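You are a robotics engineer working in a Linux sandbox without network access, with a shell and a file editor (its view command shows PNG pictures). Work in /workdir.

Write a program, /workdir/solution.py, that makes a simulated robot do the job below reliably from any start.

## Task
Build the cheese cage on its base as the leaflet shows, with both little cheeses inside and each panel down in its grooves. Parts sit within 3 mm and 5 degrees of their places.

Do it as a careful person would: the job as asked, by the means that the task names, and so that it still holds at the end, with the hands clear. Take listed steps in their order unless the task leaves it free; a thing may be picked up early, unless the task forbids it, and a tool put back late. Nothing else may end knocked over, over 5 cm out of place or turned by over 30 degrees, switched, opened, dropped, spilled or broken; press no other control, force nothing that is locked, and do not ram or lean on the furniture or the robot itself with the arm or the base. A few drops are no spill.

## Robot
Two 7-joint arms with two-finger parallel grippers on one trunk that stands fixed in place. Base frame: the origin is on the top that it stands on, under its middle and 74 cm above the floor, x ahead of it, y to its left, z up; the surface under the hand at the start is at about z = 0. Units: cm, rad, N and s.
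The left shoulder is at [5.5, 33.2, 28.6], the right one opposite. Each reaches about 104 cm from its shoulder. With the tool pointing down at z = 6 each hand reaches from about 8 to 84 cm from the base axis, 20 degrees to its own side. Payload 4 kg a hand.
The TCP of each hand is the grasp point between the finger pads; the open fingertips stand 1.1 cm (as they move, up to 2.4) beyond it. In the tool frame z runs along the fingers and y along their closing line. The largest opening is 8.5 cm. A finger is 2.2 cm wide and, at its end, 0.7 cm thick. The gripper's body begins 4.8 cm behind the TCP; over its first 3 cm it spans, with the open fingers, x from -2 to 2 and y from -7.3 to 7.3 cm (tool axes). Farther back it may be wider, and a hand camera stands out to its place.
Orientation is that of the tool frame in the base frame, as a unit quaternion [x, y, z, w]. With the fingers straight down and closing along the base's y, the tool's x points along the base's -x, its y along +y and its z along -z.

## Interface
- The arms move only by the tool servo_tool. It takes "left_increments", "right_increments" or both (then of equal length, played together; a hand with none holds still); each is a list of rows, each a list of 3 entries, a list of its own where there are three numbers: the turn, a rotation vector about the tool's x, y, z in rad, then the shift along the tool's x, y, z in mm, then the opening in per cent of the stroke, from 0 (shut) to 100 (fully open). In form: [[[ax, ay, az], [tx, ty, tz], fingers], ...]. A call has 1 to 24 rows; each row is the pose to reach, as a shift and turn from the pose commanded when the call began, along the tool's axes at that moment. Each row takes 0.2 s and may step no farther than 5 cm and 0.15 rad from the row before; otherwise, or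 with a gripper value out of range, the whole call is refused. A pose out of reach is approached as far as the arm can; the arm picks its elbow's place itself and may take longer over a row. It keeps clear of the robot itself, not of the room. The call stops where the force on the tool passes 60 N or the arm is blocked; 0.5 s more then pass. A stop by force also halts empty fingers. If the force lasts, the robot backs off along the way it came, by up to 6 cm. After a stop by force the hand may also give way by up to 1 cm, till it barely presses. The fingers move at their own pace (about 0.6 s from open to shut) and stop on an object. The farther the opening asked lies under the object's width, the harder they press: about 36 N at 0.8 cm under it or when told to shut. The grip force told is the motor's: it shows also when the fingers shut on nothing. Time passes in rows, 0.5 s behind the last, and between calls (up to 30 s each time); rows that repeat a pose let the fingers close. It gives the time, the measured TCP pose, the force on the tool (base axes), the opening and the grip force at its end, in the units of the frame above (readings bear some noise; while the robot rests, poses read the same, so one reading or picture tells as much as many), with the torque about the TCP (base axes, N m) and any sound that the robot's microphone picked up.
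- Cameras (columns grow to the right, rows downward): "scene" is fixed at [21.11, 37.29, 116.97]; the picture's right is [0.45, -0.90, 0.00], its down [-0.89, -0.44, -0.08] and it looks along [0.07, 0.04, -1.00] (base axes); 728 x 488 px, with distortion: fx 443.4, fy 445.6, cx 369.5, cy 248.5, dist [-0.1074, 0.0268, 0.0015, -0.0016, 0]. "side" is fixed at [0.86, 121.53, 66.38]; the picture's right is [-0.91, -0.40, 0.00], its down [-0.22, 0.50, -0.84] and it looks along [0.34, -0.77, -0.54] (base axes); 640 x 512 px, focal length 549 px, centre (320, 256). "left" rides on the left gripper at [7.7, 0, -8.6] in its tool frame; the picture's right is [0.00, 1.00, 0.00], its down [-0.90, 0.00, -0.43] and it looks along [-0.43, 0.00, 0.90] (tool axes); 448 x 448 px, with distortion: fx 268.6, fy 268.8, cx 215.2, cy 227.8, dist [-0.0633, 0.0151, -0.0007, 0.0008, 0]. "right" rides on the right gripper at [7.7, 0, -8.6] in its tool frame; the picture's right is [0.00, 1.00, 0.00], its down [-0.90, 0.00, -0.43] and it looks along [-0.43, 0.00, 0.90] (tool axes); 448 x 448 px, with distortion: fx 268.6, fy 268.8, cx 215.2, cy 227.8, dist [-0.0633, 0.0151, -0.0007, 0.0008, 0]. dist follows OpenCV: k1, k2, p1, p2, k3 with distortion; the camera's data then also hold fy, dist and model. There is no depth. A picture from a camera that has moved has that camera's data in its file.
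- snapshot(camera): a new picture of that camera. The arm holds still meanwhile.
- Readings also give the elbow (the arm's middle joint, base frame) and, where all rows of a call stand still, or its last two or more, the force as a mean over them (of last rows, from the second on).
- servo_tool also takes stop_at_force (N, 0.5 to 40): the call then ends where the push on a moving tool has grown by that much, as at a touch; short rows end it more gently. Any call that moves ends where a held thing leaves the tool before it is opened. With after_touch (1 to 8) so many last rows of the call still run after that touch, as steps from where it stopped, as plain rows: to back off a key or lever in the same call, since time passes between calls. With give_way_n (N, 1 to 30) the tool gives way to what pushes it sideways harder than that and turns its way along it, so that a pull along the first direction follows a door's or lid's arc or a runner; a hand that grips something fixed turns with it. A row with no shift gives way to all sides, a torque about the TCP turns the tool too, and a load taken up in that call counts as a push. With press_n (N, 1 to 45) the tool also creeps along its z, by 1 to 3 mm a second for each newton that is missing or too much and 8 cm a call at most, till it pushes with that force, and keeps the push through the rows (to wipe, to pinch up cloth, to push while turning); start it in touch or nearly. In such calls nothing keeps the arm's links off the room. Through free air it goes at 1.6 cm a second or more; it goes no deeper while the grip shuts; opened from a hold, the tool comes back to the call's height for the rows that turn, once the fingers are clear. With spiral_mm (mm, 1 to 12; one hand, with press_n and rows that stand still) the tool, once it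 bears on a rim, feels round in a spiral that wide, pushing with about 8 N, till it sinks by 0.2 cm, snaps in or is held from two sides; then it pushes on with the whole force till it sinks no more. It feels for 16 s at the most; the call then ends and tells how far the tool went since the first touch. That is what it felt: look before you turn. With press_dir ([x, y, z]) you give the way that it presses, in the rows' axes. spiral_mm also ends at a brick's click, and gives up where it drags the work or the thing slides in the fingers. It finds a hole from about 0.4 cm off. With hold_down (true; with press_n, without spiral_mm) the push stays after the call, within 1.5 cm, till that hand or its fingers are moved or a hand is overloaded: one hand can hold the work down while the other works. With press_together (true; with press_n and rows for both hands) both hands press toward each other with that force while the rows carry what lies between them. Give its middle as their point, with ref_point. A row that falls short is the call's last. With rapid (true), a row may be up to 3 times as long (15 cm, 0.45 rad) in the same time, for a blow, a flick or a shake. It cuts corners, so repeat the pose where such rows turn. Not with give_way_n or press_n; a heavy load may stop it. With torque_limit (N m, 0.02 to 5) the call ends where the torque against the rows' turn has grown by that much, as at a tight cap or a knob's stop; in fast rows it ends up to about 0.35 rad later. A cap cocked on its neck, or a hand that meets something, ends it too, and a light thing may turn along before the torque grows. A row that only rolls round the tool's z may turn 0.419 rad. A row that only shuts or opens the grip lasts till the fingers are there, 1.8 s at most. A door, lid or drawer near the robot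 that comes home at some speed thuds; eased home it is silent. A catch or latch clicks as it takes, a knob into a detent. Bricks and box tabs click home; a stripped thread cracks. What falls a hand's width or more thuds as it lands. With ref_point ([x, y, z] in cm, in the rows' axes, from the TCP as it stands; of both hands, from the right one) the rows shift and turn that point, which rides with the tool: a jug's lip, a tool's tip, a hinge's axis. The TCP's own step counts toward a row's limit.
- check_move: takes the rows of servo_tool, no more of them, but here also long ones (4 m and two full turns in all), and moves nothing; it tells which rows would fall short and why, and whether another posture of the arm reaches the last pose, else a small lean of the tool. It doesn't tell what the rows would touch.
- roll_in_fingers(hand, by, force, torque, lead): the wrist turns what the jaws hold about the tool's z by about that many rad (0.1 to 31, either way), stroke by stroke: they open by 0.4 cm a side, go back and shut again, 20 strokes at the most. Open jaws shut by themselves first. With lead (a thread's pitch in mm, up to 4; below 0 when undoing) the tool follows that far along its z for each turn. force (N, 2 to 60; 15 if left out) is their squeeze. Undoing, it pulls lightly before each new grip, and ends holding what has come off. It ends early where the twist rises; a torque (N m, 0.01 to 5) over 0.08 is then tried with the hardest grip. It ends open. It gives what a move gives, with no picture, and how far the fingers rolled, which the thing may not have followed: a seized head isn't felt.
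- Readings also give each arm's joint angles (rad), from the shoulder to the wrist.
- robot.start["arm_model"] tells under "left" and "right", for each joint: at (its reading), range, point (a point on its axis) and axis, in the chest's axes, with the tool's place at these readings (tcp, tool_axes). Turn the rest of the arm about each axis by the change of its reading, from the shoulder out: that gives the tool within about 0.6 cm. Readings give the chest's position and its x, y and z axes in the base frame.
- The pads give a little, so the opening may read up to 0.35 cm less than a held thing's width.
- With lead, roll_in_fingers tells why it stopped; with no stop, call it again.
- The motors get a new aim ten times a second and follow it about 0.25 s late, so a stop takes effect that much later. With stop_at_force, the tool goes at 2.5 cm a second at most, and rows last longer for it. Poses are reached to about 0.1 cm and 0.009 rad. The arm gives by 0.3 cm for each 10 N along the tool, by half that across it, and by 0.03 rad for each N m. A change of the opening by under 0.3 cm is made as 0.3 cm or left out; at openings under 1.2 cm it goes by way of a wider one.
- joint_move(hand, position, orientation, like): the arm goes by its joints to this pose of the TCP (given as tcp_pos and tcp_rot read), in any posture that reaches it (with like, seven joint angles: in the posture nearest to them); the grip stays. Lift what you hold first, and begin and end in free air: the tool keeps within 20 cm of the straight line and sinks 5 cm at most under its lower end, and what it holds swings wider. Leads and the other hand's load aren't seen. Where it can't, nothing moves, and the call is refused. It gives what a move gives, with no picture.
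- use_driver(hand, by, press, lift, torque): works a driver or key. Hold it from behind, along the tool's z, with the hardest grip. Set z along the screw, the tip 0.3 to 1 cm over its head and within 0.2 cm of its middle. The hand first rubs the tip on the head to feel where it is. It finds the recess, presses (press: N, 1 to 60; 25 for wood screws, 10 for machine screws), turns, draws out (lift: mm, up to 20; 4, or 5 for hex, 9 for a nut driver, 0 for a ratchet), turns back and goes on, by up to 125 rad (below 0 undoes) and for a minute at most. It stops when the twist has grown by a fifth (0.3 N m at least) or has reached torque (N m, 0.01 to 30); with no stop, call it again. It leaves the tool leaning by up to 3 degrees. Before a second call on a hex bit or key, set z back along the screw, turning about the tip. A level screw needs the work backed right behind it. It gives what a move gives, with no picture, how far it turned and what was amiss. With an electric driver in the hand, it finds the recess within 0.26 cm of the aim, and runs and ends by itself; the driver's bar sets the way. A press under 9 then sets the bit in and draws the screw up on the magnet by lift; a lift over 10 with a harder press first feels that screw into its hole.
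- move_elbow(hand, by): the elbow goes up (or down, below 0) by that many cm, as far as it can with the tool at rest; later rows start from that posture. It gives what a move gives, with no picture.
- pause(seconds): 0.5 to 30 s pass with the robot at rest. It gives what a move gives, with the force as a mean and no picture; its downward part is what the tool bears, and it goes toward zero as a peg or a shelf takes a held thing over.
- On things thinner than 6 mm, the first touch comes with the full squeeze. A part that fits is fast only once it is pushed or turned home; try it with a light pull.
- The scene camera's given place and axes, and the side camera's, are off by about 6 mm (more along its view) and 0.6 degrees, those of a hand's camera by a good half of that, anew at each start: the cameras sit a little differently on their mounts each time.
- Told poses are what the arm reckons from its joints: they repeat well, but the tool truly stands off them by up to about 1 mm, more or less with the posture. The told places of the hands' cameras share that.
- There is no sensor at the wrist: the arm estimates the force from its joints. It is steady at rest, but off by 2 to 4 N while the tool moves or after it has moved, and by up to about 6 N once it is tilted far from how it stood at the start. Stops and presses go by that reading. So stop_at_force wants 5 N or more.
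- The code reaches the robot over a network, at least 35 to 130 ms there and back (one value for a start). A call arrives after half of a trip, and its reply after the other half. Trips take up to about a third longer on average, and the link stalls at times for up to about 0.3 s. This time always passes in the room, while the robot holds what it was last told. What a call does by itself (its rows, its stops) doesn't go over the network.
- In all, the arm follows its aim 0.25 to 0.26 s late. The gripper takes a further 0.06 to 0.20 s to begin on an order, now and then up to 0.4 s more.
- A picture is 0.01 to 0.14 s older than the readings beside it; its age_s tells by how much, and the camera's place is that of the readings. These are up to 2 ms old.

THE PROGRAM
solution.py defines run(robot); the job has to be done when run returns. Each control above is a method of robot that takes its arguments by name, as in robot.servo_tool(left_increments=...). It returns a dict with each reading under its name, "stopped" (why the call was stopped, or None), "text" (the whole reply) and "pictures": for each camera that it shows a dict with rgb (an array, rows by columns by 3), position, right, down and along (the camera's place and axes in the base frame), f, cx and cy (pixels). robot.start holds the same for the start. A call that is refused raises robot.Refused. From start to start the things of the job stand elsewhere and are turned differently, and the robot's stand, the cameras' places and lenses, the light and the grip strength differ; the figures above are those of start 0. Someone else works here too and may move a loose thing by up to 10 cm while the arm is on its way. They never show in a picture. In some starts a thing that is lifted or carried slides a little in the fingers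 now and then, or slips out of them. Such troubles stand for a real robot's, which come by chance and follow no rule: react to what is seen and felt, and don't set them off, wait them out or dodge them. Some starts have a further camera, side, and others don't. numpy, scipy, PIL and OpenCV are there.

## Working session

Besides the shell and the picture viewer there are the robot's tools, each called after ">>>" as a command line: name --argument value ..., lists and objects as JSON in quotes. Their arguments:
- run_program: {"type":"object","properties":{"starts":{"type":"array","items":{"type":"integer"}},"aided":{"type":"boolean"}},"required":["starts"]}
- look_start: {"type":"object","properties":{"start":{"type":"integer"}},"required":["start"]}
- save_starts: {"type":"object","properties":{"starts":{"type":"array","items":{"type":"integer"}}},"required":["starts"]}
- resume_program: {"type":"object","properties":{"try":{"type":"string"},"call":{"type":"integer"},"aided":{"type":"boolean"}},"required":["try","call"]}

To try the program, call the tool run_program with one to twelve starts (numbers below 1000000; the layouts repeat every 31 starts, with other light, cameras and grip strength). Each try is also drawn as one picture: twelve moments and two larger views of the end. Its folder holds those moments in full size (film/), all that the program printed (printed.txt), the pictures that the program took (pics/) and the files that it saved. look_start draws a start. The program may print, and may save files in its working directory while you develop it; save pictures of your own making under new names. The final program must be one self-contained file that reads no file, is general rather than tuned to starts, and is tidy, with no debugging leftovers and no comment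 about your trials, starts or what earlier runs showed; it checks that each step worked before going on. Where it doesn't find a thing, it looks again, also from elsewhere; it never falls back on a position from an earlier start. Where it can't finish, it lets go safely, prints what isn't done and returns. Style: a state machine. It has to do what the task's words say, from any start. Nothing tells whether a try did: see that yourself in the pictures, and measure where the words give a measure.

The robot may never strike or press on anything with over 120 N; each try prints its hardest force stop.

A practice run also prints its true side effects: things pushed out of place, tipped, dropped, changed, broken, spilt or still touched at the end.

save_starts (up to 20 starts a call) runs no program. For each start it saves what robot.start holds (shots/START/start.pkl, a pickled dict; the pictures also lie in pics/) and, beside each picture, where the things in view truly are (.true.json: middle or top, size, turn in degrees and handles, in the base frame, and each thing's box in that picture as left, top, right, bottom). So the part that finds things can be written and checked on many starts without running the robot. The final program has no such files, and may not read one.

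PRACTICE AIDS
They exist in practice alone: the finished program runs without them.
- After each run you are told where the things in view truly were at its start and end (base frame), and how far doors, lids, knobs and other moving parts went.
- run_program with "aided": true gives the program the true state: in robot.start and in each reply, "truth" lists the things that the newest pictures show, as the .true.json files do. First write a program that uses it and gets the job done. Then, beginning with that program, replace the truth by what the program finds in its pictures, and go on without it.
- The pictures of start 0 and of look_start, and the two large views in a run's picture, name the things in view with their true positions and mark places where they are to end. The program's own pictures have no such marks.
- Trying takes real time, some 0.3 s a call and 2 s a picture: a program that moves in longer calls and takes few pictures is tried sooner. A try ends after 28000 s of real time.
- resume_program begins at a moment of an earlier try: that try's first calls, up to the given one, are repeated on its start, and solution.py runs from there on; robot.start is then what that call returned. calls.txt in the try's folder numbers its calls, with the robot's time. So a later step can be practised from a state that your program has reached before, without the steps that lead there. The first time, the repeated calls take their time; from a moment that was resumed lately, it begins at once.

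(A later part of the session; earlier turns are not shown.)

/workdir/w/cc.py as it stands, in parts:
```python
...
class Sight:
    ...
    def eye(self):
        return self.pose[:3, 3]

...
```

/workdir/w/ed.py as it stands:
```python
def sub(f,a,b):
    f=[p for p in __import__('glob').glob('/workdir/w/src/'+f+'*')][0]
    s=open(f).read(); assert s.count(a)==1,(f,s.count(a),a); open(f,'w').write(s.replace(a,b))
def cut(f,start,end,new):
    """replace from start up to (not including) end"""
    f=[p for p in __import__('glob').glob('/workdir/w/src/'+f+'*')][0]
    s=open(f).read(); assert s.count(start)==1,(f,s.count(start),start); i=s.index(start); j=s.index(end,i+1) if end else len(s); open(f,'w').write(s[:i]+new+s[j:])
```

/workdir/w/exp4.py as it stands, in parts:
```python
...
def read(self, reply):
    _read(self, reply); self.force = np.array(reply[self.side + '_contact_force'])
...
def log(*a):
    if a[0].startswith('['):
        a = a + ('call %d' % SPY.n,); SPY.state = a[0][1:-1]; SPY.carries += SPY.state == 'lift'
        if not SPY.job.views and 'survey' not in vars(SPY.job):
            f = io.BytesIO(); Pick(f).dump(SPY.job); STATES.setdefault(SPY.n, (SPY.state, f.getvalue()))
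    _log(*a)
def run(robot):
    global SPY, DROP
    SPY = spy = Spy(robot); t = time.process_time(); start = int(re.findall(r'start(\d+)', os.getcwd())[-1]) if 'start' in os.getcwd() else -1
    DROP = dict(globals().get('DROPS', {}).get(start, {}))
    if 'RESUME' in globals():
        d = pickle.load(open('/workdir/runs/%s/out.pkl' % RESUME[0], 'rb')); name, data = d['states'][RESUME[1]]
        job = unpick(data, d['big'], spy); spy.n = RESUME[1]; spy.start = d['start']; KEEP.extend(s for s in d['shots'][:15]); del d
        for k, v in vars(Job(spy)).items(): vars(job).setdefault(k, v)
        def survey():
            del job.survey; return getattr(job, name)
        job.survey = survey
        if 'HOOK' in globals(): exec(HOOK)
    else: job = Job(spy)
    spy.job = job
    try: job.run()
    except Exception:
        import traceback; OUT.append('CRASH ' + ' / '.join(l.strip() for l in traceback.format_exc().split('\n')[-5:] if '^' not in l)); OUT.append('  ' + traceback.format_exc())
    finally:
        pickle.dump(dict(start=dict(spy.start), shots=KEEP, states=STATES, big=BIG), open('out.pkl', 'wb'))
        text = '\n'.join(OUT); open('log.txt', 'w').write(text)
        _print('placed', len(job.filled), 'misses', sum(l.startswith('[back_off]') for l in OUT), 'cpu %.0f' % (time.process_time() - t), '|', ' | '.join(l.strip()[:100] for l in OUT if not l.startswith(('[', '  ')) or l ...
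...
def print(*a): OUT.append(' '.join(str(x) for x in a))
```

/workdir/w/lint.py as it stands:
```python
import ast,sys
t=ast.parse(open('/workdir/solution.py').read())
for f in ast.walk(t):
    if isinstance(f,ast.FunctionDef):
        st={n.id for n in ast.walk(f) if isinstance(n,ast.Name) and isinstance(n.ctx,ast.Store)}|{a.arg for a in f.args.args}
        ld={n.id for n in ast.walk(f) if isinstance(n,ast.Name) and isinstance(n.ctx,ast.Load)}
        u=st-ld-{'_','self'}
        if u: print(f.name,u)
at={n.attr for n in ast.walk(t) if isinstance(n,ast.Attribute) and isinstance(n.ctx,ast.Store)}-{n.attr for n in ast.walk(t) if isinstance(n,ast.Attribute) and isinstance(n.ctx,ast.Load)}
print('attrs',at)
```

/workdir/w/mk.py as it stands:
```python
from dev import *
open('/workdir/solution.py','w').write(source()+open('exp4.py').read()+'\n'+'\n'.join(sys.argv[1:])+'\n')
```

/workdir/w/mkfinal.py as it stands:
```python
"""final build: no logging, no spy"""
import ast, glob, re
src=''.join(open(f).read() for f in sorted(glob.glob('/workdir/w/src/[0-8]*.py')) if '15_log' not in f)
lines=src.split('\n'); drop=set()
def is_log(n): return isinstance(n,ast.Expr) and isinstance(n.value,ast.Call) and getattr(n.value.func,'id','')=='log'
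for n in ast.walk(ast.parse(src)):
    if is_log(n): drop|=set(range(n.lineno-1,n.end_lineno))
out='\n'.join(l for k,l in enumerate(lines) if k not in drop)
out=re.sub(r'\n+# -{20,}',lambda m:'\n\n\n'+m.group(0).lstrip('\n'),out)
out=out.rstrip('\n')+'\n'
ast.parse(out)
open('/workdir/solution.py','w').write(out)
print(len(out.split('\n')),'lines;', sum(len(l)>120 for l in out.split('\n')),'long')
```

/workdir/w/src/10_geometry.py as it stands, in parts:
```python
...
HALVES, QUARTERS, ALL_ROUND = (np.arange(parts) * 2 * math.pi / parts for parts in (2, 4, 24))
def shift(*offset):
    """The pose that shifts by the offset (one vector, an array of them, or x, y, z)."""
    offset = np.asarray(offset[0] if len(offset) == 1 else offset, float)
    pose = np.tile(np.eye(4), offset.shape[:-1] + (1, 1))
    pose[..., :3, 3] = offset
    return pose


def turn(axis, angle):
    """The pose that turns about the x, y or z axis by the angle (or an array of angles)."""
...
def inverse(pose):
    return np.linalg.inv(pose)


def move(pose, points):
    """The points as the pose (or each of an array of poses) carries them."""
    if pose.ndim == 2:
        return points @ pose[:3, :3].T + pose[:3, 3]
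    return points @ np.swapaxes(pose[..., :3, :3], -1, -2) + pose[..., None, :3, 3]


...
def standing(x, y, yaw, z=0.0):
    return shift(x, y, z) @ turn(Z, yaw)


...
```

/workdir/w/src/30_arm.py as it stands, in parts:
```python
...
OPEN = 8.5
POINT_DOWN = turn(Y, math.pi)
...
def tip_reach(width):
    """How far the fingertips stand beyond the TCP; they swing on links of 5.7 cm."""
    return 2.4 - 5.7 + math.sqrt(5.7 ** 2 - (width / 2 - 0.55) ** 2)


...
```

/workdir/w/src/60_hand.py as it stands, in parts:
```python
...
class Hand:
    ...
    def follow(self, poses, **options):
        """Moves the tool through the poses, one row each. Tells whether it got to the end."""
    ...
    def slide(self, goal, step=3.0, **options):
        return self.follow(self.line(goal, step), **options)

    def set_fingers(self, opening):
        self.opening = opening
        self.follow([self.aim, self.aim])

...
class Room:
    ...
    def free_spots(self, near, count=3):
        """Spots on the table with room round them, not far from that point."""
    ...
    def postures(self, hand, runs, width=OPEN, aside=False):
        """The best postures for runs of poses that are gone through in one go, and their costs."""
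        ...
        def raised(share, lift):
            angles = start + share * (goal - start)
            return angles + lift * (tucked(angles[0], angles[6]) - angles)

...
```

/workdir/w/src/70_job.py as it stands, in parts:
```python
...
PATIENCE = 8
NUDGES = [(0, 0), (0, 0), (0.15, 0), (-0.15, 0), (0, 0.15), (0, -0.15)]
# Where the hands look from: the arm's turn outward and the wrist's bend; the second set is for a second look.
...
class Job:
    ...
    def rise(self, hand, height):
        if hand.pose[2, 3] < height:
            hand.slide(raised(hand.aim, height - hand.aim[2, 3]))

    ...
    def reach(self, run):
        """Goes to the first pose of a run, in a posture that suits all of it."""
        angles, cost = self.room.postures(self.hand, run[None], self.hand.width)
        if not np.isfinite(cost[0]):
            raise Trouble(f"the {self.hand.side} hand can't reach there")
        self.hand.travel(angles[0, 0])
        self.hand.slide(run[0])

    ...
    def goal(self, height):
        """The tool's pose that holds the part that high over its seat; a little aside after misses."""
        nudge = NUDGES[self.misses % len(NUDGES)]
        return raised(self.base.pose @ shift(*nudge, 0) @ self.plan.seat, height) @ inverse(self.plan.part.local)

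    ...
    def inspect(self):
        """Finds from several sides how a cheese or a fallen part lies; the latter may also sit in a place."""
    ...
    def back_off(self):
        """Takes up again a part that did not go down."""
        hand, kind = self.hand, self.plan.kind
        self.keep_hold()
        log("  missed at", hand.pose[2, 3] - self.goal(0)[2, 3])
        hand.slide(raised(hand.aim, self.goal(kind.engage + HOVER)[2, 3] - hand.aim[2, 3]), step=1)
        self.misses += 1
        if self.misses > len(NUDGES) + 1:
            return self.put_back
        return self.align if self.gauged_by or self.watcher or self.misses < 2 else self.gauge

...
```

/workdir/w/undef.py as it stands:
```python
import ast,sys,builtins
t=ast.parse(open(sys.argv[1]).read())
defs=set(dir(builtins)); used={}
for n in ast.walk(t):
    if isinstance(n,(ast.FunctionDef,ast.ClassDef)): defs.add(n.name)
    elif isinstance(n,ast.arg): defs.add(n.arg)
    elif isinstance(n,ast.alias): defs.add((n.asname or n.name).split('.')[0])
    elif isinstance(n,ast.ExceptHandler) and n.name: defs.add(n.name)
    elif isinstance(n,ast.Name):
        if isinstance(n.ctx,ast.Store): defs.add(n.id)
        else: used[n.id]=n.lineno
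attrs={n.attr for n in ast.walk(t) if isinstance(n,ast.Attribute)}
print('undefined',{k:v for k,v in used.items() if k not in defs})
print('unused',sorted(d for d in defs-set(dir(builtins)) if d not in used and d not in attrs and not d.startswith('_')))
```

>>> run_program --starts '[219,220,221,222,223,224,225,226,227,228]' --aided true

```text
start 219: the program ran to its end; ended at 778 s after 460 calls; force stops 0; side effects: none; picture: runs/035_start219/film.png
truly, at the start (base frame, cm): cheese cage base middle [44.3, -5.0, 1.6], turned -102.0 degrees; grooved post middle [11.2, -12.4, 6.6], turned -19.0 degrees; grooved post middle [16.9, -14.3, 6.6], turned -19.0 degrees; grooved post middle [22.6, -16.2, 6.6], turned -19.0 degrees; grooved post middle [28.3, -18.1, 6.6], turned -19.0 degrees; draining block middle [17.7, -1.7, 0.9], turned 14.0 degrees; little cheese middle [61.5, 8.1, 1.1], turned -14.0 degrees; little cheese middle [76.5, -20.2, 1.1], turned -14.0 degrees; long gauze panel middle [72.9, -5.7, 5.6], turned 95.0 degrees; long gauze panel middle [68.5, -6.1, 5.6], turned 95.0 degrees; short gauze panel middle [64.2, -6.5, 5.6], turned 95.0 degrees; short gauze panel middle [59.8, -6.9, 5.6], turned 95.0 degrees; cage roof middle [15.8, 13.2, 2.7], turned 1.0 degrees; leaflet middle [54.6, 25.6, 13.3], turned -9.0 degrees; post holder middle [19.7, -15.2, 1.2], turned -19.0 degrees; panel holder middle [66.3, -6.3, 1.1], turned 95.0 degrees
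truly, at the end (base frame, cm): cheese cage base middle [44.3, -5.0, 1.6], turned -102.0 degrees; grooved post middle [48.1, -13.5, 6.8], turned 78.0 degrees; grooved post middle [51.2, 1.2, 6.8], turned 169.0 degrees; grooved post middle [40.5, 3.4, 6.8], turned -102.0 degrees; grooved post middle [37.3, -11.2, 6.8], turned -12.0 degrees; draining block middle [44.3, -5.1, 3.5], turned 78.0 degrees; little cheese middle [44.9, -2.2, 4.9], turned -26.0 degrees; little cheese middle [43.7, -7.8, 4.9], turned 49.0 degrees; long gauze panel middle [39.0, -3.9, 7.6], turned 78.0 degrees; long gauze panel middle [49.7, -6.1, 7.6], turned 78.0 degrees; short gauze panel middle [42.6, -12.3, 7.6], turned 168.0 degrees; short gauze panel middle [45.8, 2.3, 7.6], turned 168.0 degrees; cage roof middle [44.4, -4.9, 14.2], turned 78.0 degrees; leaflet middle [15.0, 58.1, 13.3], turned 180.0 degrees
placed 12 misses 3 cpu 77 | The cheese cage is built.

start 220: the program ran to its end; ended at 726 s after 421 calls; force stops 0; side effects: none; picture: runs/035_start220/film.png
truly, at the start (base frame, cm): cheese cage base middle [29.3, 40.3, 1.6], turned -97.0 degrees; grooved post middle [9.5, 65.4, 6.6], turned -86.0 degrees; grooved post middle [9.9, 59.4, 6.6], turned -86.0 degrees; grooved post middle [10.4, 53.4, 6.6], turned -86.0 degrees; grooved post middle [10.9, 47.5, 6.6], turned -86.0 degrees; draining block middle [32.0, 73.9, 0.9], turned -93.0 degrees; little cheese middle [41.1, 19.7, 1.1], turned -111.0 degrees; little cheese middle [10.4, 19.3, 1.1], turned 102.0 degrees; long gauze panel middle [27.5, 12.4, 5.6], turned 0.0 degrees; long gauze panel middle [27.5, 16.8, 5.6], turned 0.0 degrees; short gauze panel middle [27.5, 21.2, 5.6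], turned 0.0 degrees; short gauze panel middle [27.5, 25.6, 5.6], turned 0.0 degrees; cage roof middle [50.8, 67.8, 2.7], turned -98.0 degrees; small beech board middle [24.0, 1.0, 0.4], turned -90.0 degrees; oak stave middle [31.3, -19.3, 5.2], turned -90.0 degrees; panel holder middle [27.5, 19.0, 1.1], turned 0.0 degrees
truly, at the end (base frame, cm): cheese cage base middle [29.4, 40.3, 1.6], turned -97.0 degrees; grooved post middle [35.7, 47.1, 6.8], turned 173.0 degrees; grooved post middle [33.9, 32.3, 6.8], turned 83.0 degrees; grooved post middle [24.8, 48.4, 6.8], turned -97.0 degrees; grooved post middle [23.1, 33.5, 6.8], turned -7.0 degrees; draining block middle [29.4, 40.3, 3.5], turned -96.0 degrees; little cheese middle [29.7, 43.1, 4.9], turned -117.0 degrees; long gauze panel middle [23.9, 40.9, 7.6], turned 83.0 degrees; long gauze panel middle [34.8, 39.7, 7.6], turned 83.0 degrees; short gauze panel middle [30.3, 47.7, 7.6], turned -7.0 degrees; short gauze panel middle [28.5, 32.9, 7.6], turned -7.0 degrees; cage roof middle [29.3, 40.3, 14.2], turned -97.0 degrees; post holder middle [10.2, 56.4, 1.2], turned -86.0 degrees
placed 12 misses 0 cpu 67 | The cheese cage is built.

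start 221: the program ran to its end; ended at 920 s after 501 calls; force stops 0; side effects: none; picture: runs/035_start221/film.png
truly, at the start (base frame, cm): cheese cage base middle [43.4, -2.9, 1.6], turned 109.0 degrees; grooved post middle [11.2, -14.1, 6.6], turned -27.0 degrees; grooved post middle [16.5, -16.8, 6.6], turned -27.0 degrees; grooved post middle [21.9, -19.6, 6.6], turned -27.0 degrees; grooved post middle [27.2, -22.4, 6.6], turned -27.0 degrees; draining block middle [16.3, -4.9, 0.9], turned -4.0 degrees; little cheese middle [83.0, -14.1, 1.5], turned -171.0 degrees; little cheese middle [83.3, 4.7, 1.1], turned 0.0 degrees; long gauze panel middle [72.6, -5.2, 5.6], turned 91.0 degrees; long gauze panel middle [68.2, -5.3, 5.6], turned 91.0 degrees; short gauze panel middle [63.8, -5.4, 5.6], turned 91.0 degrees; short gauze panel middle [59.4, -5.5, 5.6], turned 91.0 degrees; cage roof middle [15.1, 14.8, 2.7], turned 9.0 degrees; leaflet middle [58.4, 24.1, 13.3], turned 8.0 degrees; panel holder middle [66.0, -5.4, 1.1], turned 91.0 degrees; post holder middle [19.2, -18.2, 1.2], turned -27.0 degrees
truly, at the end (base frame, cm): cheese cage base middle [43.4, -2.9, 1.6], turned 109.0 degrees; grooved post middle [51.0, -8.3, 6.8], turned 109.0 degrees; grooved post middle [46.2, 5.9, 6.8], turned -161.0 degrees; grooved post middle [40.6, -11.8, 6.8], turned 19.0 degrees; grooved post middle [35.9, 2.4, 6.8], turned -71.0 degrees; draining block middle [43.5, -2.9, 3.5], turned 108.0 degrees; little cheese middle [42.6, -0.3, 4.9], turned -94.0 degrees; little cheese middle [44.5, -5.6, 4.9], turned 1.0 degrees; long gauze panel middle [48.6, -1.2, 7.6], turned 109.0 degrees; long gauze panel middle [38.3, -4.7, 7.6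], turned 108.0 degrees; short gauze panel middle [41.0, 4.1, 7.6], turned -161.0 degrees; short gauze panel middle [45.8, -10.0, 7.6], turned 19.0 degrees; cage roof middle [43.5, -3.0, 14.2], turned -72.0 degrees; leaflet middle [15.0, 58.1, 13.3], turned 180.0 degrees
placed 12 misses 1 cpu 76 | !! call 50 servo_tool stopped in row 5 (left hand): the held thing left the tool; the comman | lift: the draining block has left the fingers | DROPPED draining block | The cheese cage is built.

start 222: the program ran to its end; ended at 933 s after 513 calls; force stops 0; side effects: none; picture: runs/035_start222/film.png
truly, at the start (base frame, cm): cheese cage base middle [34.9, 1.2, 1.6], turned -180.0 degrees; grooved post middle [16.2, -13.6, 6.6], turned -30.0 degrees; grooved post middle [21.4, -16.6, 6.6], turned -30.0 degrees; grooved post middle [26.6, -19.6, 6.6], turned -30.0 degrees; grooved post middle [31.8, -22.6, 6.6], turned -30.0 degrees; draining block middle [44.0, -19.0, 0.9], turned -177.0 degrees; little cheese middle [70.2, -0.4, 1.1], turned 92.0 degrees; little cheese middle [93.2, 0.0, 1.5], turned -60.0 degrees; long gauze panel middle [69.2, -23.5, 5.6], turned 60.0 degrees; long gauze panel middle [65.4, -21.3, 5.6], turned 60.0 degrees; short gauze panel middle [61.5, -19.1, 5.6], turned 60.0 degrees; short gauze panel middle [57.7, -16.9, 5.6], turned 60.0 degrees; cage roof middle [11.2, 17.6, 2.7], turned -4.0 degrees; leaflet middle [54.7, 22.9, 13.3], turned -2.0 degrees; panel holder middle [63.4, -20.2, 1.1], turned 60.0 degrees; post holder middle [24.0, -18.1, 1.2], turned -30.0 degrees
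truly, at the end (base frame, cm): cheese cage base middle [34.9, 1.2, 1.6], turned -180.0 degrees; grooved post middle [42.3, 6.7, 6.8], turned 180.0 degrees; grooved post middle [27.4, 6.6, 6.8], turned -89.0 degrees; grooved post middle [42.4, -4.2, 6.8], turned 90.0 degrees; grooved post middle [27.5, -4.3, 6.8], turned 0.0 degrees; draining block middle [34.9, 1.2, 3.5], turned -179.0 degrees; little cheese middle [37.8, 1.2, 4.9], turned 79.0 degrees; little cheese middle [32.0, 1.2, 4.9], turned -119.0 degrees; long gauze panel middle [34.9, 6.7, 7.6], turned -179.0 degrees; long gauze panel middle [34.9, -4.2, 7.6], turned -179.0 degrees; short gauze panel middle [27.5, 1.2, 7.6], turned 90.0 degrees; short gauze panel middle [42.3, 1.3, 7.6], turned 91.0 degrees; cage roof middle [34.9, 1.2, 14.2], turned 1.0 degrees; leaflet middle [15.0, 58.1, 13.3], turned 180.0 degrees
placed 12 misses 1 cpu 89 | ?? call 40 little cheese [93.2, 0.0, 1.5] -60.0 12 err [23.29  0.46  0.45] | inspect: the cheese is not where it was | ?? call 120 little cheese [70.2, -0.4, 1.1] 92.0 0 err [-22.85  -0.47   0.05] | The cheese cage is built.

start 223: the program ran to its end; ended at 762 s after 417 calls; force stops 0; side effects: none; picture: runs/035_start223/film.png
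truly, at the start (base frame, cm): cheese cage base middle [29.6, 30.1, 1.6], turned -171.0 degrees; grooved post middle [24.4, 61.7, 6.6], turned -90.0 degrees; grooved post middle [24.4, 55.7, 6.6], turned -90.0 degrees; grooved post middle [24.4, 49.7, 6.6], turned -90.0 degrees; grooved post middle [24.3, 43.7, 6.6], turned -90.0 degrees; draining block middle [34.1, 59.7, 0.9], turned -86.0 degrees; little cheese middle [13.4, 9.2, 1.1], turned -44.0 degrees; little cheese middle [26.5, -17.5, 1.5], turned 24.0 degrees; long gauze panel middle [28.4, 2.4, 5.6], turned 0.0 degrees; long gauze panel middle [28.4, 6.8, 5.6], turned 0.0 degrees; short gauze panel middle [28.5, 11.2, 5.6], turned 0.0 degrees; short gauze panel middle [28.5, 15.6, 5.6], turned 0.0 degrees; cage roof middle [55.9, 56.6, 2.7], turned -77.0 degrees; panel holder middle [28.5, 9.0, 1.1], turned 0.0 degrees; small beech board middle [29.0, -8.4, 0.4], turned -75.0 degrees; post holder middle [24.4, 52.7, 1.2], turned -90.0 degrees
truly, at the end (base frame, cm): cheese cage base middle [29.6, 30.1, 1.6], turned -171.0 degrees; grooved post middle [36.1, 36.7, 6.8], turned -171.0 degrees; grooved post middle [37.8, 25.9, 6.8], turned 100.0 degrees; grooved post middle [21.4, 34.4, 6.8], turned -81.0 degrees; draining block middle [29.7, 30.1, 3.5], turned 9.0 degrees; little cheese middle [32.4, 30.5, 4.9], turned 40.0 degrees; little cheese middle [26.8, 29.6, 4.9], turned -11.0 degrees; long gauze panel middle [28.8, 35.5, 7.6], turned 9.0 degrees; long gauze panel middle [30.4, 24.8, 7.6], turned 9.0 degrees; short gauze panel middle [37.0, 31.3, 7.6], turned 99.0 degrees; short gauze panel middle [22.3, 29.0, 7.6], turned 99.0 degrees; cage roof middle [29.6, 30.2, 14.2], turned -171.0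 degrees
placed 12 misses 0 cpu 71 | The cheese cage is built.

start 224: the program ran to its end; ended at 802 s after 470 calls; force stops 0; side effects: none; picture: runs/035_start224/film.png
truly, at the start (base frame, cm): cheese cage base middle [41.5, 4.0, 1.6], turned -23.0 degrees; grooved post middle [16.0, -13.6, 6.6], turned 3.0 degrees; grooved post middle [22.0, -13.3, 6.6], turned 3.0 degrees; grooved post middle [28.0, -13.0, 6.6], turned 3.0 degrees; grooved post middle [34.0, -12.7, 6.6], turned 3.0 degrees; draining block middle [14.6, -2.0, 0.9], turned -161.0 degrees; little cheese middle [70.4, -25.7, 1.1], turned 69.0 degrees; little cheese middle [92.4, -0.2, 1.6], turned 52.0 degrees; long gauze panel middle [73.6, -4.1, 5.6], turned 88.0 degrees; long gauze panel middle [69.2, -3.9, 5.6], turned 88.0 degrees; short gauze panel middle [64.8, -3.8, 5.6], turned 88.0 degrees; short gauze panel middle [60.4, -3.6, 5.6], turned 88.0 degrees; cage roof middle [15.6, 15.9, 2.7], turned 24.0 degrees; leaflet middle [58.0, 27.3, 13.3], turned 1.0 degrees; post holder middle [25.0, -13.1, 1.2], turned 3.0 degrees; panel holder middle [67.0, -3.9, 1.1], turned 88.0 degrees
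truly, at the end (base frame, cm): cheese cage base middle [41.5, 4.0, 1.6], turned -23.0 degrees; grooved post middle [50.5, 6.1, 6.8], turned 157.0 degrees; grooved post middle [46.2, -3.9, 6.8], turned 67.0 degrees; grooved post middle [32.5, 1.9, 6.8], turned -22.0 degrees; grooved post middle [36.7, 12.0, 6.8], turned -113.0 degrees; draining block middle [41.5, 4.0, 3.5], turned 157.0 degrees; little cheese middle [44.2, 2.7, 4.9], turned 122.0 degrees; little cheese middle [39.1, 5.2, 4.9], turned 78.0 degrees; long gauze panel middle [39.4, -1.0, 7.6], turned 157.0 degrees; long gauze panel middle [43.6, 9.0, 7.6], turned 157.0 degrees; short gauze panel middle [34.6, 7.0, 7.6], turned 67.0 degrees; short gauze panel middle [48.3, 1.1, 7.6], turned 67.0 degrees; cage roof middle [41.5, 4.1, 14.2], turned -23.0 degrees; leaflet middle [15.0, 58.1, 13.3], turned 180.0 degrees
placed 12 misses 3 cpu 73 | The cheese cage is built.

start 225: the program ran to its end; ended at 747 s after 416 calls; force stops 0; side effects: none; picture: runs/035_start225/film.png
truly, at the start (base frame, cm): cheese cage base middle [30.3, 45.1, 1.6], turned -85.0 degrees; grooved post middle [3.8, 76.3, 6.6], turned -69.0 degrees; grooved post middle [6.0, 70.7, 6.6], turned -69.0 degrees; grooved post middle [8.2, 65.1, 6.6], turned -69.0 degrees; grooved post middle [10.4, 59.5, 6.6], turned -69.0 degrees; draining block middle [29.2, 73.9, 0.9], turned -85.0 degrees; little cheese middle [38.1, 28.5, 1.1], turned 16.0 degrees; little cheese middle [24.6, -4.6, 1.1], turned 137.0 degrees; long gauze panel middle [24.0, 16.8, 5.6], turned -3.0 degrees; long gauze panel middle [24.2, 21.2, 5.6], turned -3.0 degrees; short gauze panel middle [24.5, 25.6, 5.6], turned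 -3.0 degrees; short gauze panel middle [24.7, 29.9, 5.6], turned -3.0 degrees; cage roof middle [53.7, 71.2, 2.7], turned -156.0 degrees; oak stave middle [26.3, -14.3, 5.2], turned -90.0 degrees; small beech board middle [19.0, 6.0, 0.4], turned -90.0 degrees; oak stave middle [21.5, -14.3, 5.2], turned -90.0 degrees
truly, at the end (base frame, cm): cheese cage base middle [30.3, 45.1, 1.6], turned -85.0 degrees; grooved post middle [25.5, 37.1, 6.8], turned 5.0 degrees; grooved post middle [36.4, 38.1, 6.8], turned 95.0 degrees; grooved post middle [35.1, 53.0, 6.8], turned -175.0 degrees; grooved post middle [24.2, 52.1, 6.8], turned -85.0 degrees; draining block middle [30.3, 45.1, 3.5], turned -85.0 degrees; little cheese middle [30.0, 47.8, 4.9], turned -39.0 degrees; little cheese middle [30.6, 42.2, 4.9], turned -157.0 degrees; long gauze panel middle [24.9, 44.5, 7.6], turned 95.0 degrees; long gauze panel middle [35.8, 45.5, 7.6], turned 95.0 degrees; short gauze panel middle [31.0, 37.6, 7.6], turned 5.0 degrees; short gauze panel middle [29.7, 52.5, 7.6], turned 5.0 degrees; cage roof middle [30.4, 45.1, 14.2], turned -85.0 degrees; post holder middle [7.1, 67.9, 1.2], turned -69.0 degrees
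placed 12 misses 0 cpu 69 | The cheese cage is built.

start 226: the program ran to its end; ended at 702 s after 414 calls; force stops 0; side effects: none; picture: runs/035_start226/film.png
truly, at the start (base frame, cm): cheese cage base middle [27.2, 46.3, 1.6], turned -87.0 degrees; grooved post middle [12.0, 72.2, 6.6], turned -93.0 degrees; grooved post middle [11.7, 66.2, 6.6], turned -93.0 degrees; grooved post middle [11.4, 60.2, 6.6], turned -93.0 degrees; grooved post middle [11.1, 54.2, 6.6], turned -93.0 degrees; draining block middle [26.8, 68.4, 0.9], turned 71.0 degrees; little cheese middle [39.2, 13.1, 1.1], turned -169.0 degrees; little cheese middle [29.1, 5.5, 1.1], turned 129.0 degrees; long gauze panel middle [21.8, 17.3, 5.6], turned -1.0 degrees; long gauze panel middle [21.8, 21.7, 5.6], turned -1.0 degrees; short gauze panel middle [21.9, 26.1, 5.6], turned -1.0 degrees; short gauze panel middle [21.9, 30.5, 5.6], turned -1.0 degrees; cage roof middle [55.0, 77.1, 2.7], turned -79.0 degrees; leaflet middle [52.1, 42.2, 13.3], turned -92.0 degrees; oak stave middle [26.3, -14.3, 5.2], turned -90.0 degrees; small beech board middle [19.0, 6.0, 0.4], turned -90.0 degrees
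truly, at the end (base frame, cm): cheese cage base middle [27.2, 46.3, 1.6], turned -87.0 degrees; grooved post middle [22.2, 38.4, 6.8], turned 3.0 degrees; grooved post middle [32.3, 54.0, 6.8], turned -177.0 degrees; grooved post middle [33.1, 39.1, 6.8], turned 93.0 degrees; grooved post middle [21.4, 53.4, 6.8], turned -87.0 degrees; draining block middle [27.3, 46.2, 3.5], turned 93.0 degrees; little cheese middle [27.1, 49.1, 4.9], turned -31.0 degrees; little cheese middle [27.4, 43.4, 4.9], turned -167.0 degrees; long gauze panel middle [21.8, 45.9, 7.6], turned 93.0 degrees; long gauze panel middle [32.7, 46.5, 7.6], turned 93.0 degrees; short gauze panel middle [26.8, 53.7, 7.6], turned 3.0 degrees; short gauze panel middle [27.6, 38.8, 7.6], turned 3.0 degrees; cage roof middle [27.1, 46.2, 14.2], turned -87.0 degrees; post holder middle [11.6, 63.2, 1.2], turned -93.0 degrees
placed 12 misses 0 cpu 69 | The cheese cage is built.

start 227: the program ran to its end; ended at 753 s after 418 calls; force stops 0; side effects: none; picture: runs/035_start227/film.png
truly, at the start (base frame, cm): cheese cage base middle [44.0, -5.1, 1.6], turned -5.0 degrees; grooved post middle [11.1, -16.9, 6.6], turned -1.0 degrees; grooved post middle [17.1, -17.0, 6.6], turned -1.0 degrees; grooved post middle [23.1, -17.1, 6.6], turned -1.0 degrees; grooved post middle [29.1, -17.1, 6.6], turned -1.0 degrees; draining block middle [17.0, -5.0, 0.9], turned 10.0 degrees; little cheese middle [91.4, -18.9, 1.6], turned -8.0 degrees; little cheese middle [61.8, -29.9, 1.1], turned 16.0 degrees; long gauze panel middle [72.6, 2.1, 5.6], turned 97.0 degrees; long gauze panel middle [68.2, 1.6, 5.6], turned 97.0 degrees; short gauze panel middle [63.8, 1.0, 5.6],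 turned 97.0 degrees; short gauze panel middle [59.4, 0.5, 5.6], turned 97.0 degrees; cage roof middle [17.2, 14.3, 2.7], turned 7.0 degrees; leaflet middle [58.3, 28.8, 13.3], turned 11.0 degrees; panel holder middle [66.0, 1.3, 1.1], turned 97.0 degrees; post holder middle [20.1, -17.0, 1.2], turned -1.0 degrees
truly, at the end (base frame, cm): cheese cage base middle [44.0, -5.1, 1.6], turned -5.0 degrees; grooved post middle [52.0, -0.4, 6.8], turned 174.0 degrees; grooved post middle [51.0, -11.2, 6.8], turned 85.0 degrees; grooved post middle [37.1, 1.0, 6.8], turned -95.0 degrees; grooved post middle [36.1, -9.9, 6.8], turned -6.0 degrees; draining block middle [44.0, -5.1, 3.5], turned -5.0 degrees; little cheese middle [41.1, -4.8, 4.9], turned -104.0 degrees; little cheese middle [46.9, -5.4, 4.9], turned 25.0 degrees; long gauze panel middle [43.5, -10.5, 7.6], turned 175.0 degrees; long gauze panel middle [44.6, 0.3, 7.6], turned -5.0 degrees; short gauze panel middle [36.6, -4.5, 7.6], turned 85.0 degrees; short gauze panel middle [51.5, -5.8, 7.6], turned 85.0 degrees; cage roof middle [44.1, -5.2, 14.2], turned -5.0 degrees; leaflet middle [15.0, 58.1, 13.3], turned 180.0 degrees
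placed 12 misses 0 cpu 77 | The cheese cage is built.

start 228: the program ran to its end; ended at 718 s after 416 calls; force stops 0; side effects: none; picture: runs/035_start228/film.png
truly, at the start (base frame, cm): cheese cage base middle [43.8, -19.6, 1.6], turned 66.0 degrees; grooved post middle [10.2, -11.9, 6.6], turned 3.0 degrees; grooved post middle [16.2, -11.7, 6.6], turned 3.0 degrees; grooved post middle [22.2, -11.4, 6.6], turned 3.0 degrees; grooved post middle [28.2, -11.1, 6.6], turned 3.0 degrees; draining block middle [40.4, 1.0, 0.9], turned -35.0 degrees; little cheese middle [89.1, -0.9, 1.1], turned -12.0 degrees; little cheese middle [66.1, -14.5, 1.1], turned -9.0 degrees; long gauze panel middle [67.7, 5.0, 5.6], turned 98.0 degrees; long gauze panel middle [63.3, 4.4, 5.6], turned 98.0 degrees; short gauze panel middle [58.9, 3.9, 5.6], turned 98.0 degrees; short gauze panel middle [54.6, 3.3, 5.6], turned 98.0 degrees; cage roof middle [15.9, 15.3, 2.7], turned -77.0 degrees; leaflet middle [49.8, 25.3, 13.3], turned 0.0 degrees; panel holder middle [61.1, 4.2, 1.1], turned 98.0 degrees; post holder middle [19.2, -11.5, 1.2], turned 3.0 degrees
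truly, at the end (base frame, cm): cheese cage base middle [43.8, -19.6, 1.6], turned 66.0 degrees; grooved post middle [51.9, -15.0, 6.8], turned 156.0 degrees; grooved post middle [45.8, -28.7, 6.8], turned 66.0 degrees; grooved post middle [41.8, -10.6, 6.8], turned -115.0 degrees; grooved post middle [35.8, -24.2, 6.8], turned -24.0 degrees; draining block middle [43.8, -19.6, 3.5], turned -114.0 degrees; little cheese middle [45.0, -17.0, 4.9], turned -108.0 degrees; little cheese middle [42.6, -22.2, 4.9], turned 42.0 degrees; long gauze panel middle [38.8, -17.4, 7.6], turned 66.0 degrees; long gauze panel middle [48.8, -21.8, 7.6], turned 66.0 degrees; short gauze panel middle [40.8, -26.5, 7.6], turned -24.0 degrees; short gauze panel middle [46.8, -12.8, 7.6], turned 156.0 degrees; cage roof middle [43.9, -19.6, 14.2], turned 66.0 degrees; leaflet middle [15.0, 58.1, 13.3], turned 180.0 degrees
placed 12 misses 0 cpu 65 | The cheese cage is built.
```

```bash
cd /workdir/w; for s in 219 221 222 224; do echo "== $s"; awk '/^\[/{st=$0} /missed at/{print st, $0, "|", prev2, "|", prev} !/^\[/{prev2=prev; prev=$0}' ../runs/035_start$s/log.txt | cut -c1-230; done; grep -n "find cheese" ../runs/035_start222/log.txt | cut -c1-140
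```

```text
== 219
[back_off] short panel call 389   missed at 10.03 |   watch (0.92 123) [ 0.11 -0.01 -0.14 -0.02] 0.26 |   watch (0.92 117) [-0.02 -0.01 -0.01  0.  ] 0.03
[back_off] short panel call 399   missed at 10.08 |   watch (0.89 123) [ 0.05 -0.01 -0.02 -0.01] 0.12 |   watch (0.92 118) [-0.03 -0.01  0.    0.  ] 0.04
[back_off] short panel call 410   missed at 10.10 |   watch (0.89 123) [ 0.01 -0.01 -0.02 -0.01] 0.10 |   watch (0.90 116) [ 0.04 -0.01  0.01  0.  ] 0.04
== 221
[back_off] long panel call 340   missed at 9.93 |   watch (0.89 127) [ 0.03 -0.01 -0.07 -0.01] 0.11 |   watch (0.87 126) [-0.01 -0.01  0.01 -0.  ] 0.02
== 222
[back_off] cheese call 231   missed at 0.30 |   base (0.87 343) [-0.03 -0.   -0.01] |   down [0.03 0.04 0.3 ] [0.  0.4 0.4] True 4.48
== 224
[back_off] cheese call 127   missed at 0.48 |   base (0.85 443) [-0.01 -0.03  0.  ] |   down [ 0.   -0.01  0.48] [-0.4  1.3  4.7] True 4.39
[back_off] short panel call 390   missed at 8.91 |   watch (0.74 92) [ 0.04  0.   -0.04 -0.06] 0.55 |   watch (0.90 85) [-0.03  0.    0.08  0.06] 0.59
[back_off] short panel call 410   missed at 8.98 |   watch (0.78 92) [-0.   -0.    0.03 -0.05] 0.55 |   watch (0.96 84) [-0.02  0.    0.    0.06] 0.58
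9:  find cheese 0.74+0.62 0.58+0.55 [69.91 -0.46  1.05] -0 t0
10:  find cheese 0.58+0.55 0.39+0.51 False
18:  find cheese 0.59+0.71 0.40+0.46 [93.05  0.07  1.05] 0 t0
68:  find cheese 0.77+0.67 [69.91 -0.47  1.05] -0 t0
```

```bash
cd /workdir/w; cat > e.py <<'E'
from ed import *
sub('70','''NUDGES = [(0, 0), (0, 0), (0.15, 0), (-0.15, 0), (0, 0.15), (0, -0.15)]''','''NUDGES = [(0, 0), (0, 0), (0, 0.15), (0, -0.15), (0.15, 0), (-0.15, 0), (0, 0.28), (0, -0.28)]''')
sub('70','''        nudge = NUDGES[self.misses % len(NUDGES)]
        return raised(self.base.pose @ shift(*nudge, 0) @ self.plan.seat, height) @ inverse(self.plan.part.local)''','''        nudge = shift(*NUDGES[self.misses % len(NUDGES)], 0)
        return raised(self.base.pose @ self.plan.seat @ nudge, height) @ inverse(self.plan.part.local)''')
sub('70','if self.misses > len(NUDGES) + 1:','if self.misses >= len(NUDGES):')
E
python3 e.py; for s in 154 155 157; do echo == $s; grep -n "DROPPED\|lies\|?? call.*panel\|no way" ../runs/027_start$s/log.txt | uniq -f1 | cut -c1-130 | head -12; grep -A1 -B0 "lies" ../runs/027_start$s/log.txt | grep choose | tr '\n' ' '; done
```

```text
== 154
66:  lies 0.87 [ 94.67 -15.81   1.08] -0 t0
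103:  lies 0.89 [82.08  3.5   1.87] 124 t21
271:DROPPED panel
273:   ?? call 306 long gauze panel [64.7, -7.5, 7.2] 93.0 0 err [-5.69  0.37  1.6 ] 
290:  lies 0.81 [64.63 -7.53  7.08] 93 t0
360:DROPPED panel
362:   ?? call 438 long gauze panel [54.4, -7.8, 4.2] 89.0 35 err [ 5.87  1.48 -3.35] 
374:  lies 0.86 [54.33 -7.83  4.22] 89 t35
376:choose: there is no way to put a long panel in place
[choose] cheese call 120 [choose] cheese call 160 [choose] long panel call 373 [choose] long panel call 476 == 155
47:  lies 0.76 [44.1  19.73  1.05] 0 t0
79:  lies 0.86 [16.52  2.07  1.51] 120 t13
248:DROPPED panel
250:   ?? call 254 long gauze panel [27.4, 47.0, 7.9] -4.0 5 err [ 1.14 29.78  2.3 ] 
267:  lies 0 [59.44 24.07  4.83] 94 t168
287:  lies 0 [59.45 23.95  4.86] 94 t170
307:  lies 0 [59.43 24.02  4.92] 95 t10
327:  lies 0 [59.47 24.12  4.53] -87 t12
347:  lies 0 [59.48 23.97  4.71] 94 t169
367:  lies 0 [59.52 24.1   4.53] 93 t168
[choose] cheese call 70 [choose] cheese call 105 == 157
47:  lies 0.88 [61.47  8.06  1.07] 120 t1
84:  lies 0.82 [ 76.62 -20.29   0.98] -120 t8
336:DROPPED panel
338:   ?? call 344 short gauze panel [45.8, 2.3, 7.6] 168.0 0 err [-18.37   8.74   2.  ] 
355:  lies 0.89 [45.85  2.35  7.51] 168 t0
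391:DROPPED panel
393:   ?? call 437 short gauze panel [70.1, -25.4, 5.0] -46.0 180 err [ 24.26 -27.66  -2.55] 
410:  lies 0.89 [ 70.06 -25.31   5.05] 134 t180
[choose] cheese call 77 [choose] cheese call 117 [choose] short panel call 413 [choose] short panel call 504 
```

```bash
cd /workdir/w; grep "^\[carry\] long\|^\[carry\] short" ../runs/035_start220/log.txt; cat > x1.py <<'E'
def flatten(job):
    h, part = job.hand, job.plan.part
    spot = next(job.room.free_spots(job.base.middle)); print('spot', spot)
    best = None
    for yaw in ALL_ROUND:
        pose = standing(spot[0], spot[1], yaw, 0.5) @ shift(0, 4, 0) @ turn(X, 0.6); at = pose @ inverse(part.local)
        run = np.array([raised(at, 15), at]); c = job.room.postures(h, run[None], h.width)[1][0]
        if best is None or c < best[0]: best = c, run, pose
    job.reach(best[1]); h.slide(best[1][1], step=2); h.set_fingers(3); h.slide(h.aim @ shift(0, 0, -5)); job.rise(h, 20); h.set_fingers(OPEN)
    part.carrier, part.pivot = None, np.eye(4); part.local = raised(best[2] @ turn(X, math.pi / 2 - 0.6), -0.2); job.fallen[part] = part.local
def probe(job):
    h, part = job.hand, job.plan.part
    flatten(job); log('[flat]'); job.inspect(); h = job.hand
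    P = part.pose; print('pose', P.round(2))
    def touch(x, z, f=6):
        p = move(P, np.array([x, 0, z])) * (1, 1, 0); opts = []
        for yaw in math.atan2(P[1, 0], P[0, 0]) + HALVES:
            at = shift(p) @ turn(Z, yaw) @ POINT_DOWN @ shift(-tip_reach(0) * Z); run = np.array([raised(at, 6), at]); opts.append((job.room.postures(h, run[None], 0)[1][0], run))
        run = min(opts, key=lambda o: o[0])[1]; job.reach(run); h.set_fingers(0); h.slide(raised(run[1], 1.2)); h.slide(raised(run[1], -0.5), step=0.08, stop_at_force=f)
        h.follow([h.aim] * 4, press_n=f); r = job.room.robot.snapshot(camera=h.side)
        print('touch', x, z, 'tip z %.2f' % (h.pose[2, 3] - tip_reach(0)), h.force, [(t['centre'], t['tilt']) for t in r['truth'] if 'panel' in t['name'] and t['centre'][2] < 3 and 'holder' not in t['name']])
        h.aim = h.pose; h.slide(raised(h.aim, 3))
    for x, z in ((0, 12.5), (0, 5), (3, 5), (6.3, 5), (0, 8.8), (0, 10.25)): touch(x, z)
    job.survey = lambda: None
E
n=$(grep "^\[carry\] long" ../runs/035_start220/log.txt | head -1 | awk '{print $NF}'); python3 mk.py "$(cat x1.py)" "RESUME=('035_start220',$n)" "HOOK='probe(job)'"; echo $n
```

```text
[carry] long panel call 247
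[carry] long panel call 288
[carry] short panel call 329
[carry] short panel call 367
247
```

>>> resume_program --try "035_start220" --call 247 --aided true

```text
start 220: the program crashed; ended at 444 s after 8 calls; force stops 0; side effects: none; picture: runs/036_start220/film.png
truly, at the start (base frame, cm): cheese cage base middle [29.3, 40.3, 1.6], turned -97.0 degrees; grooved post middle [9.5, 65.4, 6.6], turned -86.0 degrees; grooved post middle [9.9, 59.4, 6.6], turned -86.0 degrees; grooved post middle [10.4, 53.4, 6.6], turned -86.0 degrees; grooved post middle [10.9, 47.5, 6.6], turned -86.0 degrees; draining block middle [32.0, 73.9, 0.9], turned -93.0 degrees; little cheese middle [41.1, 19.7, 1.1], turned -111.0 degrees; little cheese middle [10.4, 19.3, 1.1], turned 102.0 degrees; long gauze panel middle [27.5, 12.4, 5.6], turned 0.0 degrees; long gauze panel middle [27.5, 16.8, 5.6], turned 0.0 degrees; short gauze panel middle [27.5, 21.2, 5.6], turned 0.0 degrees; short gauze panel middle [27.5, 25.6, 5.6], turned 0.0 degrees; cage roof middle [50.8, 67.8, 2.7], turned -98.0 degrees; small beech board middle [24.0, 1.0, 0.4], turned -90.0 degrees; oak stave middle [31.3, -19.3, 5.2], turned -90.0 degrees; panel holder middle [27.5, 19.0, 1.1], turned 0.0 degrees
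truly, at the end (base frame, cm): cheese cage base middle [29.4, 40.3, 1.6], turned -97.0 degrees; grooved post middle [35.6, 47.1, 6.8], turned 173.0 degrees; grooved post middle [33.9, 32.3, 6.8], turned 84.0 degrees; grooved post middle [24.7, 48.4, 6.8], turned -96.0 degrees; grooved post middle [23.1, 33.5, 6.8], turned -6.0 degrees; draining block middle [29.4, 40.3, 3.5], turned -96.0 degrees; little cheese middle [29.7, 43.1, 4.9], turned -117.0 degrees; little cheese middle [29.1, 37.6, 4.9], turned -115.0 degrees; long gauze panel middle [27.5, 12.4, 5.6], turned 0.0 degrees; long gauze panel middle [28.9, 63.9, 0.3], turned 51.0 degrees; short gauze panel middle [27.5, 21.2, 5.6], turned 0.0 degrees; short gauze panel middle [27.5, 25.6, 5.6], turned 0.0 degrees; cage roof middle [50.8, 67.8, 2.7], turned -98.0 degrees; post holder middle [10.2, 56.4, 1.2], turned -86.0 degrees; leaflet middle [61.9, 32.4, 13.3], turned -80.0 degrees
Traceback (most recent call last):
  File "solution.py", line 2319, in run
    if 'HOOK' in globals(): exec(HOOK)
                            ~~~~^^^^^^
  File "<string>", line 1, in <module>
  File "solution.py", line 2344, in probe
    flatten(job); log('[flat]'); job.inspect(); h = job.hand
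                  ~~~^^^^^^^^^^
  File "solution.py", line 2305, in log
    if not SPY.job.views and 'survey' not in vars(SPY.job):
           ^^^^^^^^^^^^^
AttributeError: 'NoneType' object has no attribute 'views'
```

```bash
cd /workdir/w; d=$(ls -d ../runs/*_start220 | tail -1); echo $d; cut -c1-170 $d/log.txt | head -50
```

```text
../runs/036_start220cut: ../runs/036_start220/log.txt: No such file or directory
```

```bash
cd /workdir/w; python3 - <<'E'
s=open('exp4.py').read()
s=s.replace("        if 'HOOK' in globals(): exec(HOOK)\n","")
s=s.replace("    try: job.run()\n","    try:\n        if 'HOOK' in globals(): exec(HOOK)\n        job.run()\n")
open('exp4.py','w').write(s)
E
python3 mk.py "$(cat x1.py)" "RESUME=('035_start220',247)" "HOOK='probe(job)'"; sed -i 's/job.survey = lambda: None/job.run = lambda: None/' ../solution.py x1.py
```

```text
(no output)
```

>>> resume_program --try "035_start220" --call 247 --aided true

```text
start 220: the program ran to its end; ended at 524 s after 62 calls; force stops 0; side effects: none; picture: runs/037_start220/film.png
truly, at the start (base frame, cm): cheese cage base middle [29.3, 40.3, 1.6], turned -97.0 degrees; grooved post middle [9.5, 65.4, 6.6], turned -86.0 degrees; grooved post middle [9.9, 59.4, 6.6], turned -86.0 degrees; grooved post middle [10.4, 53.4, 6.6], turned -86.0 degrees; grooved post middle [10.9, 47.5, 6.6], turned -86.0 degrees; draining block middle [32.0, 73.9, 0.9], turned -93.0 degrees; little cheese middle [41.1, 19.7, 1.1], turned -111.0 degrees; little cheese middle [10.4, 19.3, 1.1], turned 102.0 degrees; long gauze panel middle [27.5, 12.4, 5.6], turned 0.0 degrees; long gauze panel middle [27.5, 16.8, 5.6], turned 0.0 degrees; short gauze panel middle [27.5, 21.2, 5.6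], turned 0.0 degrees; short gauze panel middle [27.5, 25.6, 5.6], turned 0.0 degrees; cage roof middle [50.8, 67.8, 2.7], turned -98.0 degrees; small beech board middle [24.0, 1.0, 0.4], turned -90.0 degrees; oak stave middle [31.3, -19.3, 5.2], turned -90.0 degrees; panel holder middle [27.5, 19.0, 1.1], turned 0.0 degrees
truly, at the end (base frame, cm): cheese cage base middle [29.4, 40.3, 1.6], turned -97.0 degrees; grooved post middle [35.6, 47.1, 6.8], turned 173.0 degrees; grooved post middle [33.9, 32.3, 6.8], turned 84.0 degrees; grooved post middle [24.7, 48.4, 6.8], turned -96.0 degrees; grooved post middle [23.1, 33.5, 6.8], turned -6.0 degrees; draining block middle [29.4, 40.3, 3.5], turned -96.0 degrees; little cheese middle [29.7, 43.1, 4.9], turned -117.0 degrees; little cheese middle [29.1, 37.6, 4.9], turned -115.0 degrees; long gauze panel middle [27.5, 12.4, 5.6], turned 0.0 degrees; long gauze panel middle [29.0, 63.7, 0.3], turned 50.0 degrees; short gauze panel middle [27.5, 21.2, 5.6], turned 0.0 degrees; short gauze panel middle [27.5, 25.6, 5.6], turned 0.0 degrees; cage roof middle [50.8, 67.8, 2.7], turned -98.0 degrees; post holder middle [10.2, 56.4, 1.2], turned -86.0 degrees
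placed 7 misses 0 cpu 8 | spot [29. 64.  0.] | pose [[ 0.64  0.   -0.77 32.77]
 [ 0.77  0.    0.64 60.6 ]
 [ 0.   -1.    0.    0.26]
 [ 0.    0.    | touch 0 12.5 tip z -0.01 [ 0.5 -1.9  6.5] [([29.0, 63.8, 0.3], 90)] | touch 0 5 tip z 0.59 [ 0.5 -0.8  5. ] [([29.0, 63.8, 0.3], 90)] | touch 3 5 tip z 0.60 [ 0.2 -2.1  6.3] [([29.0, 63.8, 0.3], 90)] | touch 6.3 5 tip z 0.57 [-1.4 -3.1  6.3] [([29.0, 63.7, 0.3], 90)] | touch 0 8.8 tip z 0.59 [ 0.  -2.3  6.7] [([29.0, 63.7, 0.3], 90)] | touch 0 10.25 tip z 0.34 [-0.8 -1.   6
```

```bash
cd /workdir/w; d=$(ls -d ../runs/*_start220 | tail -1); echo $d; cut -c1-170 $d/log.txt | head -50
```

```text
../runs/037_start220
spot [29. 64.  0.]
[flat] call 255
  viewpoint 1.76
  viewpoint 1.98
  viewpoint 1.79
  best (0.97 482) (0.97 482) (0.97 482) (0.97 482) (0.97 481) (0.97 481)
  near hunt 0.97
  lies [28.97 63.77  0.26] 50 t90
pose [[ 0.64  0.   -0.77 32.77]
 [ 0.77  0.    0.64 60.6 ]
 [ 0.   -1.    0.    0.26]
 [ 0.    0.    0.    1.  ]]
touch 0 12.5 tip z -0.01 [ 0.5 -1.9  6.5] [([29.0, 63.8, 0.3], 90)]
touch 0 5 tip z 0.59 [ 0.5 -0.8  5. ] [([29.0, 63.8, 0.3], 90)]
touch 3 5 tip z 0.60 [ 0.2 -2.1  6.3] [([29.0, 63.8, 0.3], 90)]
touch 6.3 5 tip z 0.57 [-1.4 -3.1  6.3] [([29.0, 63.7, 0.3], 90)]
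touch 0 8.8 tip z 0.59 [ 0.  -2.3  6.7] [([29.0, 63.7, 0.3], 90)]
touch 0 10.25 tip z 0.34 [-0.8 -1.   6.8] [([28.8, 63.9, 1.6], 73)]
```

```bash
cd /workdir/w; cp -r src src_v5; python3 mkfinal.py; python3 lint.py; python3 undef.py ../solution.py; cp ../solution.py final_v5.py
```

```text
2197 lines; 0 long
edges_from {'eye'}
attrs set()
undefined {}
unused []
```

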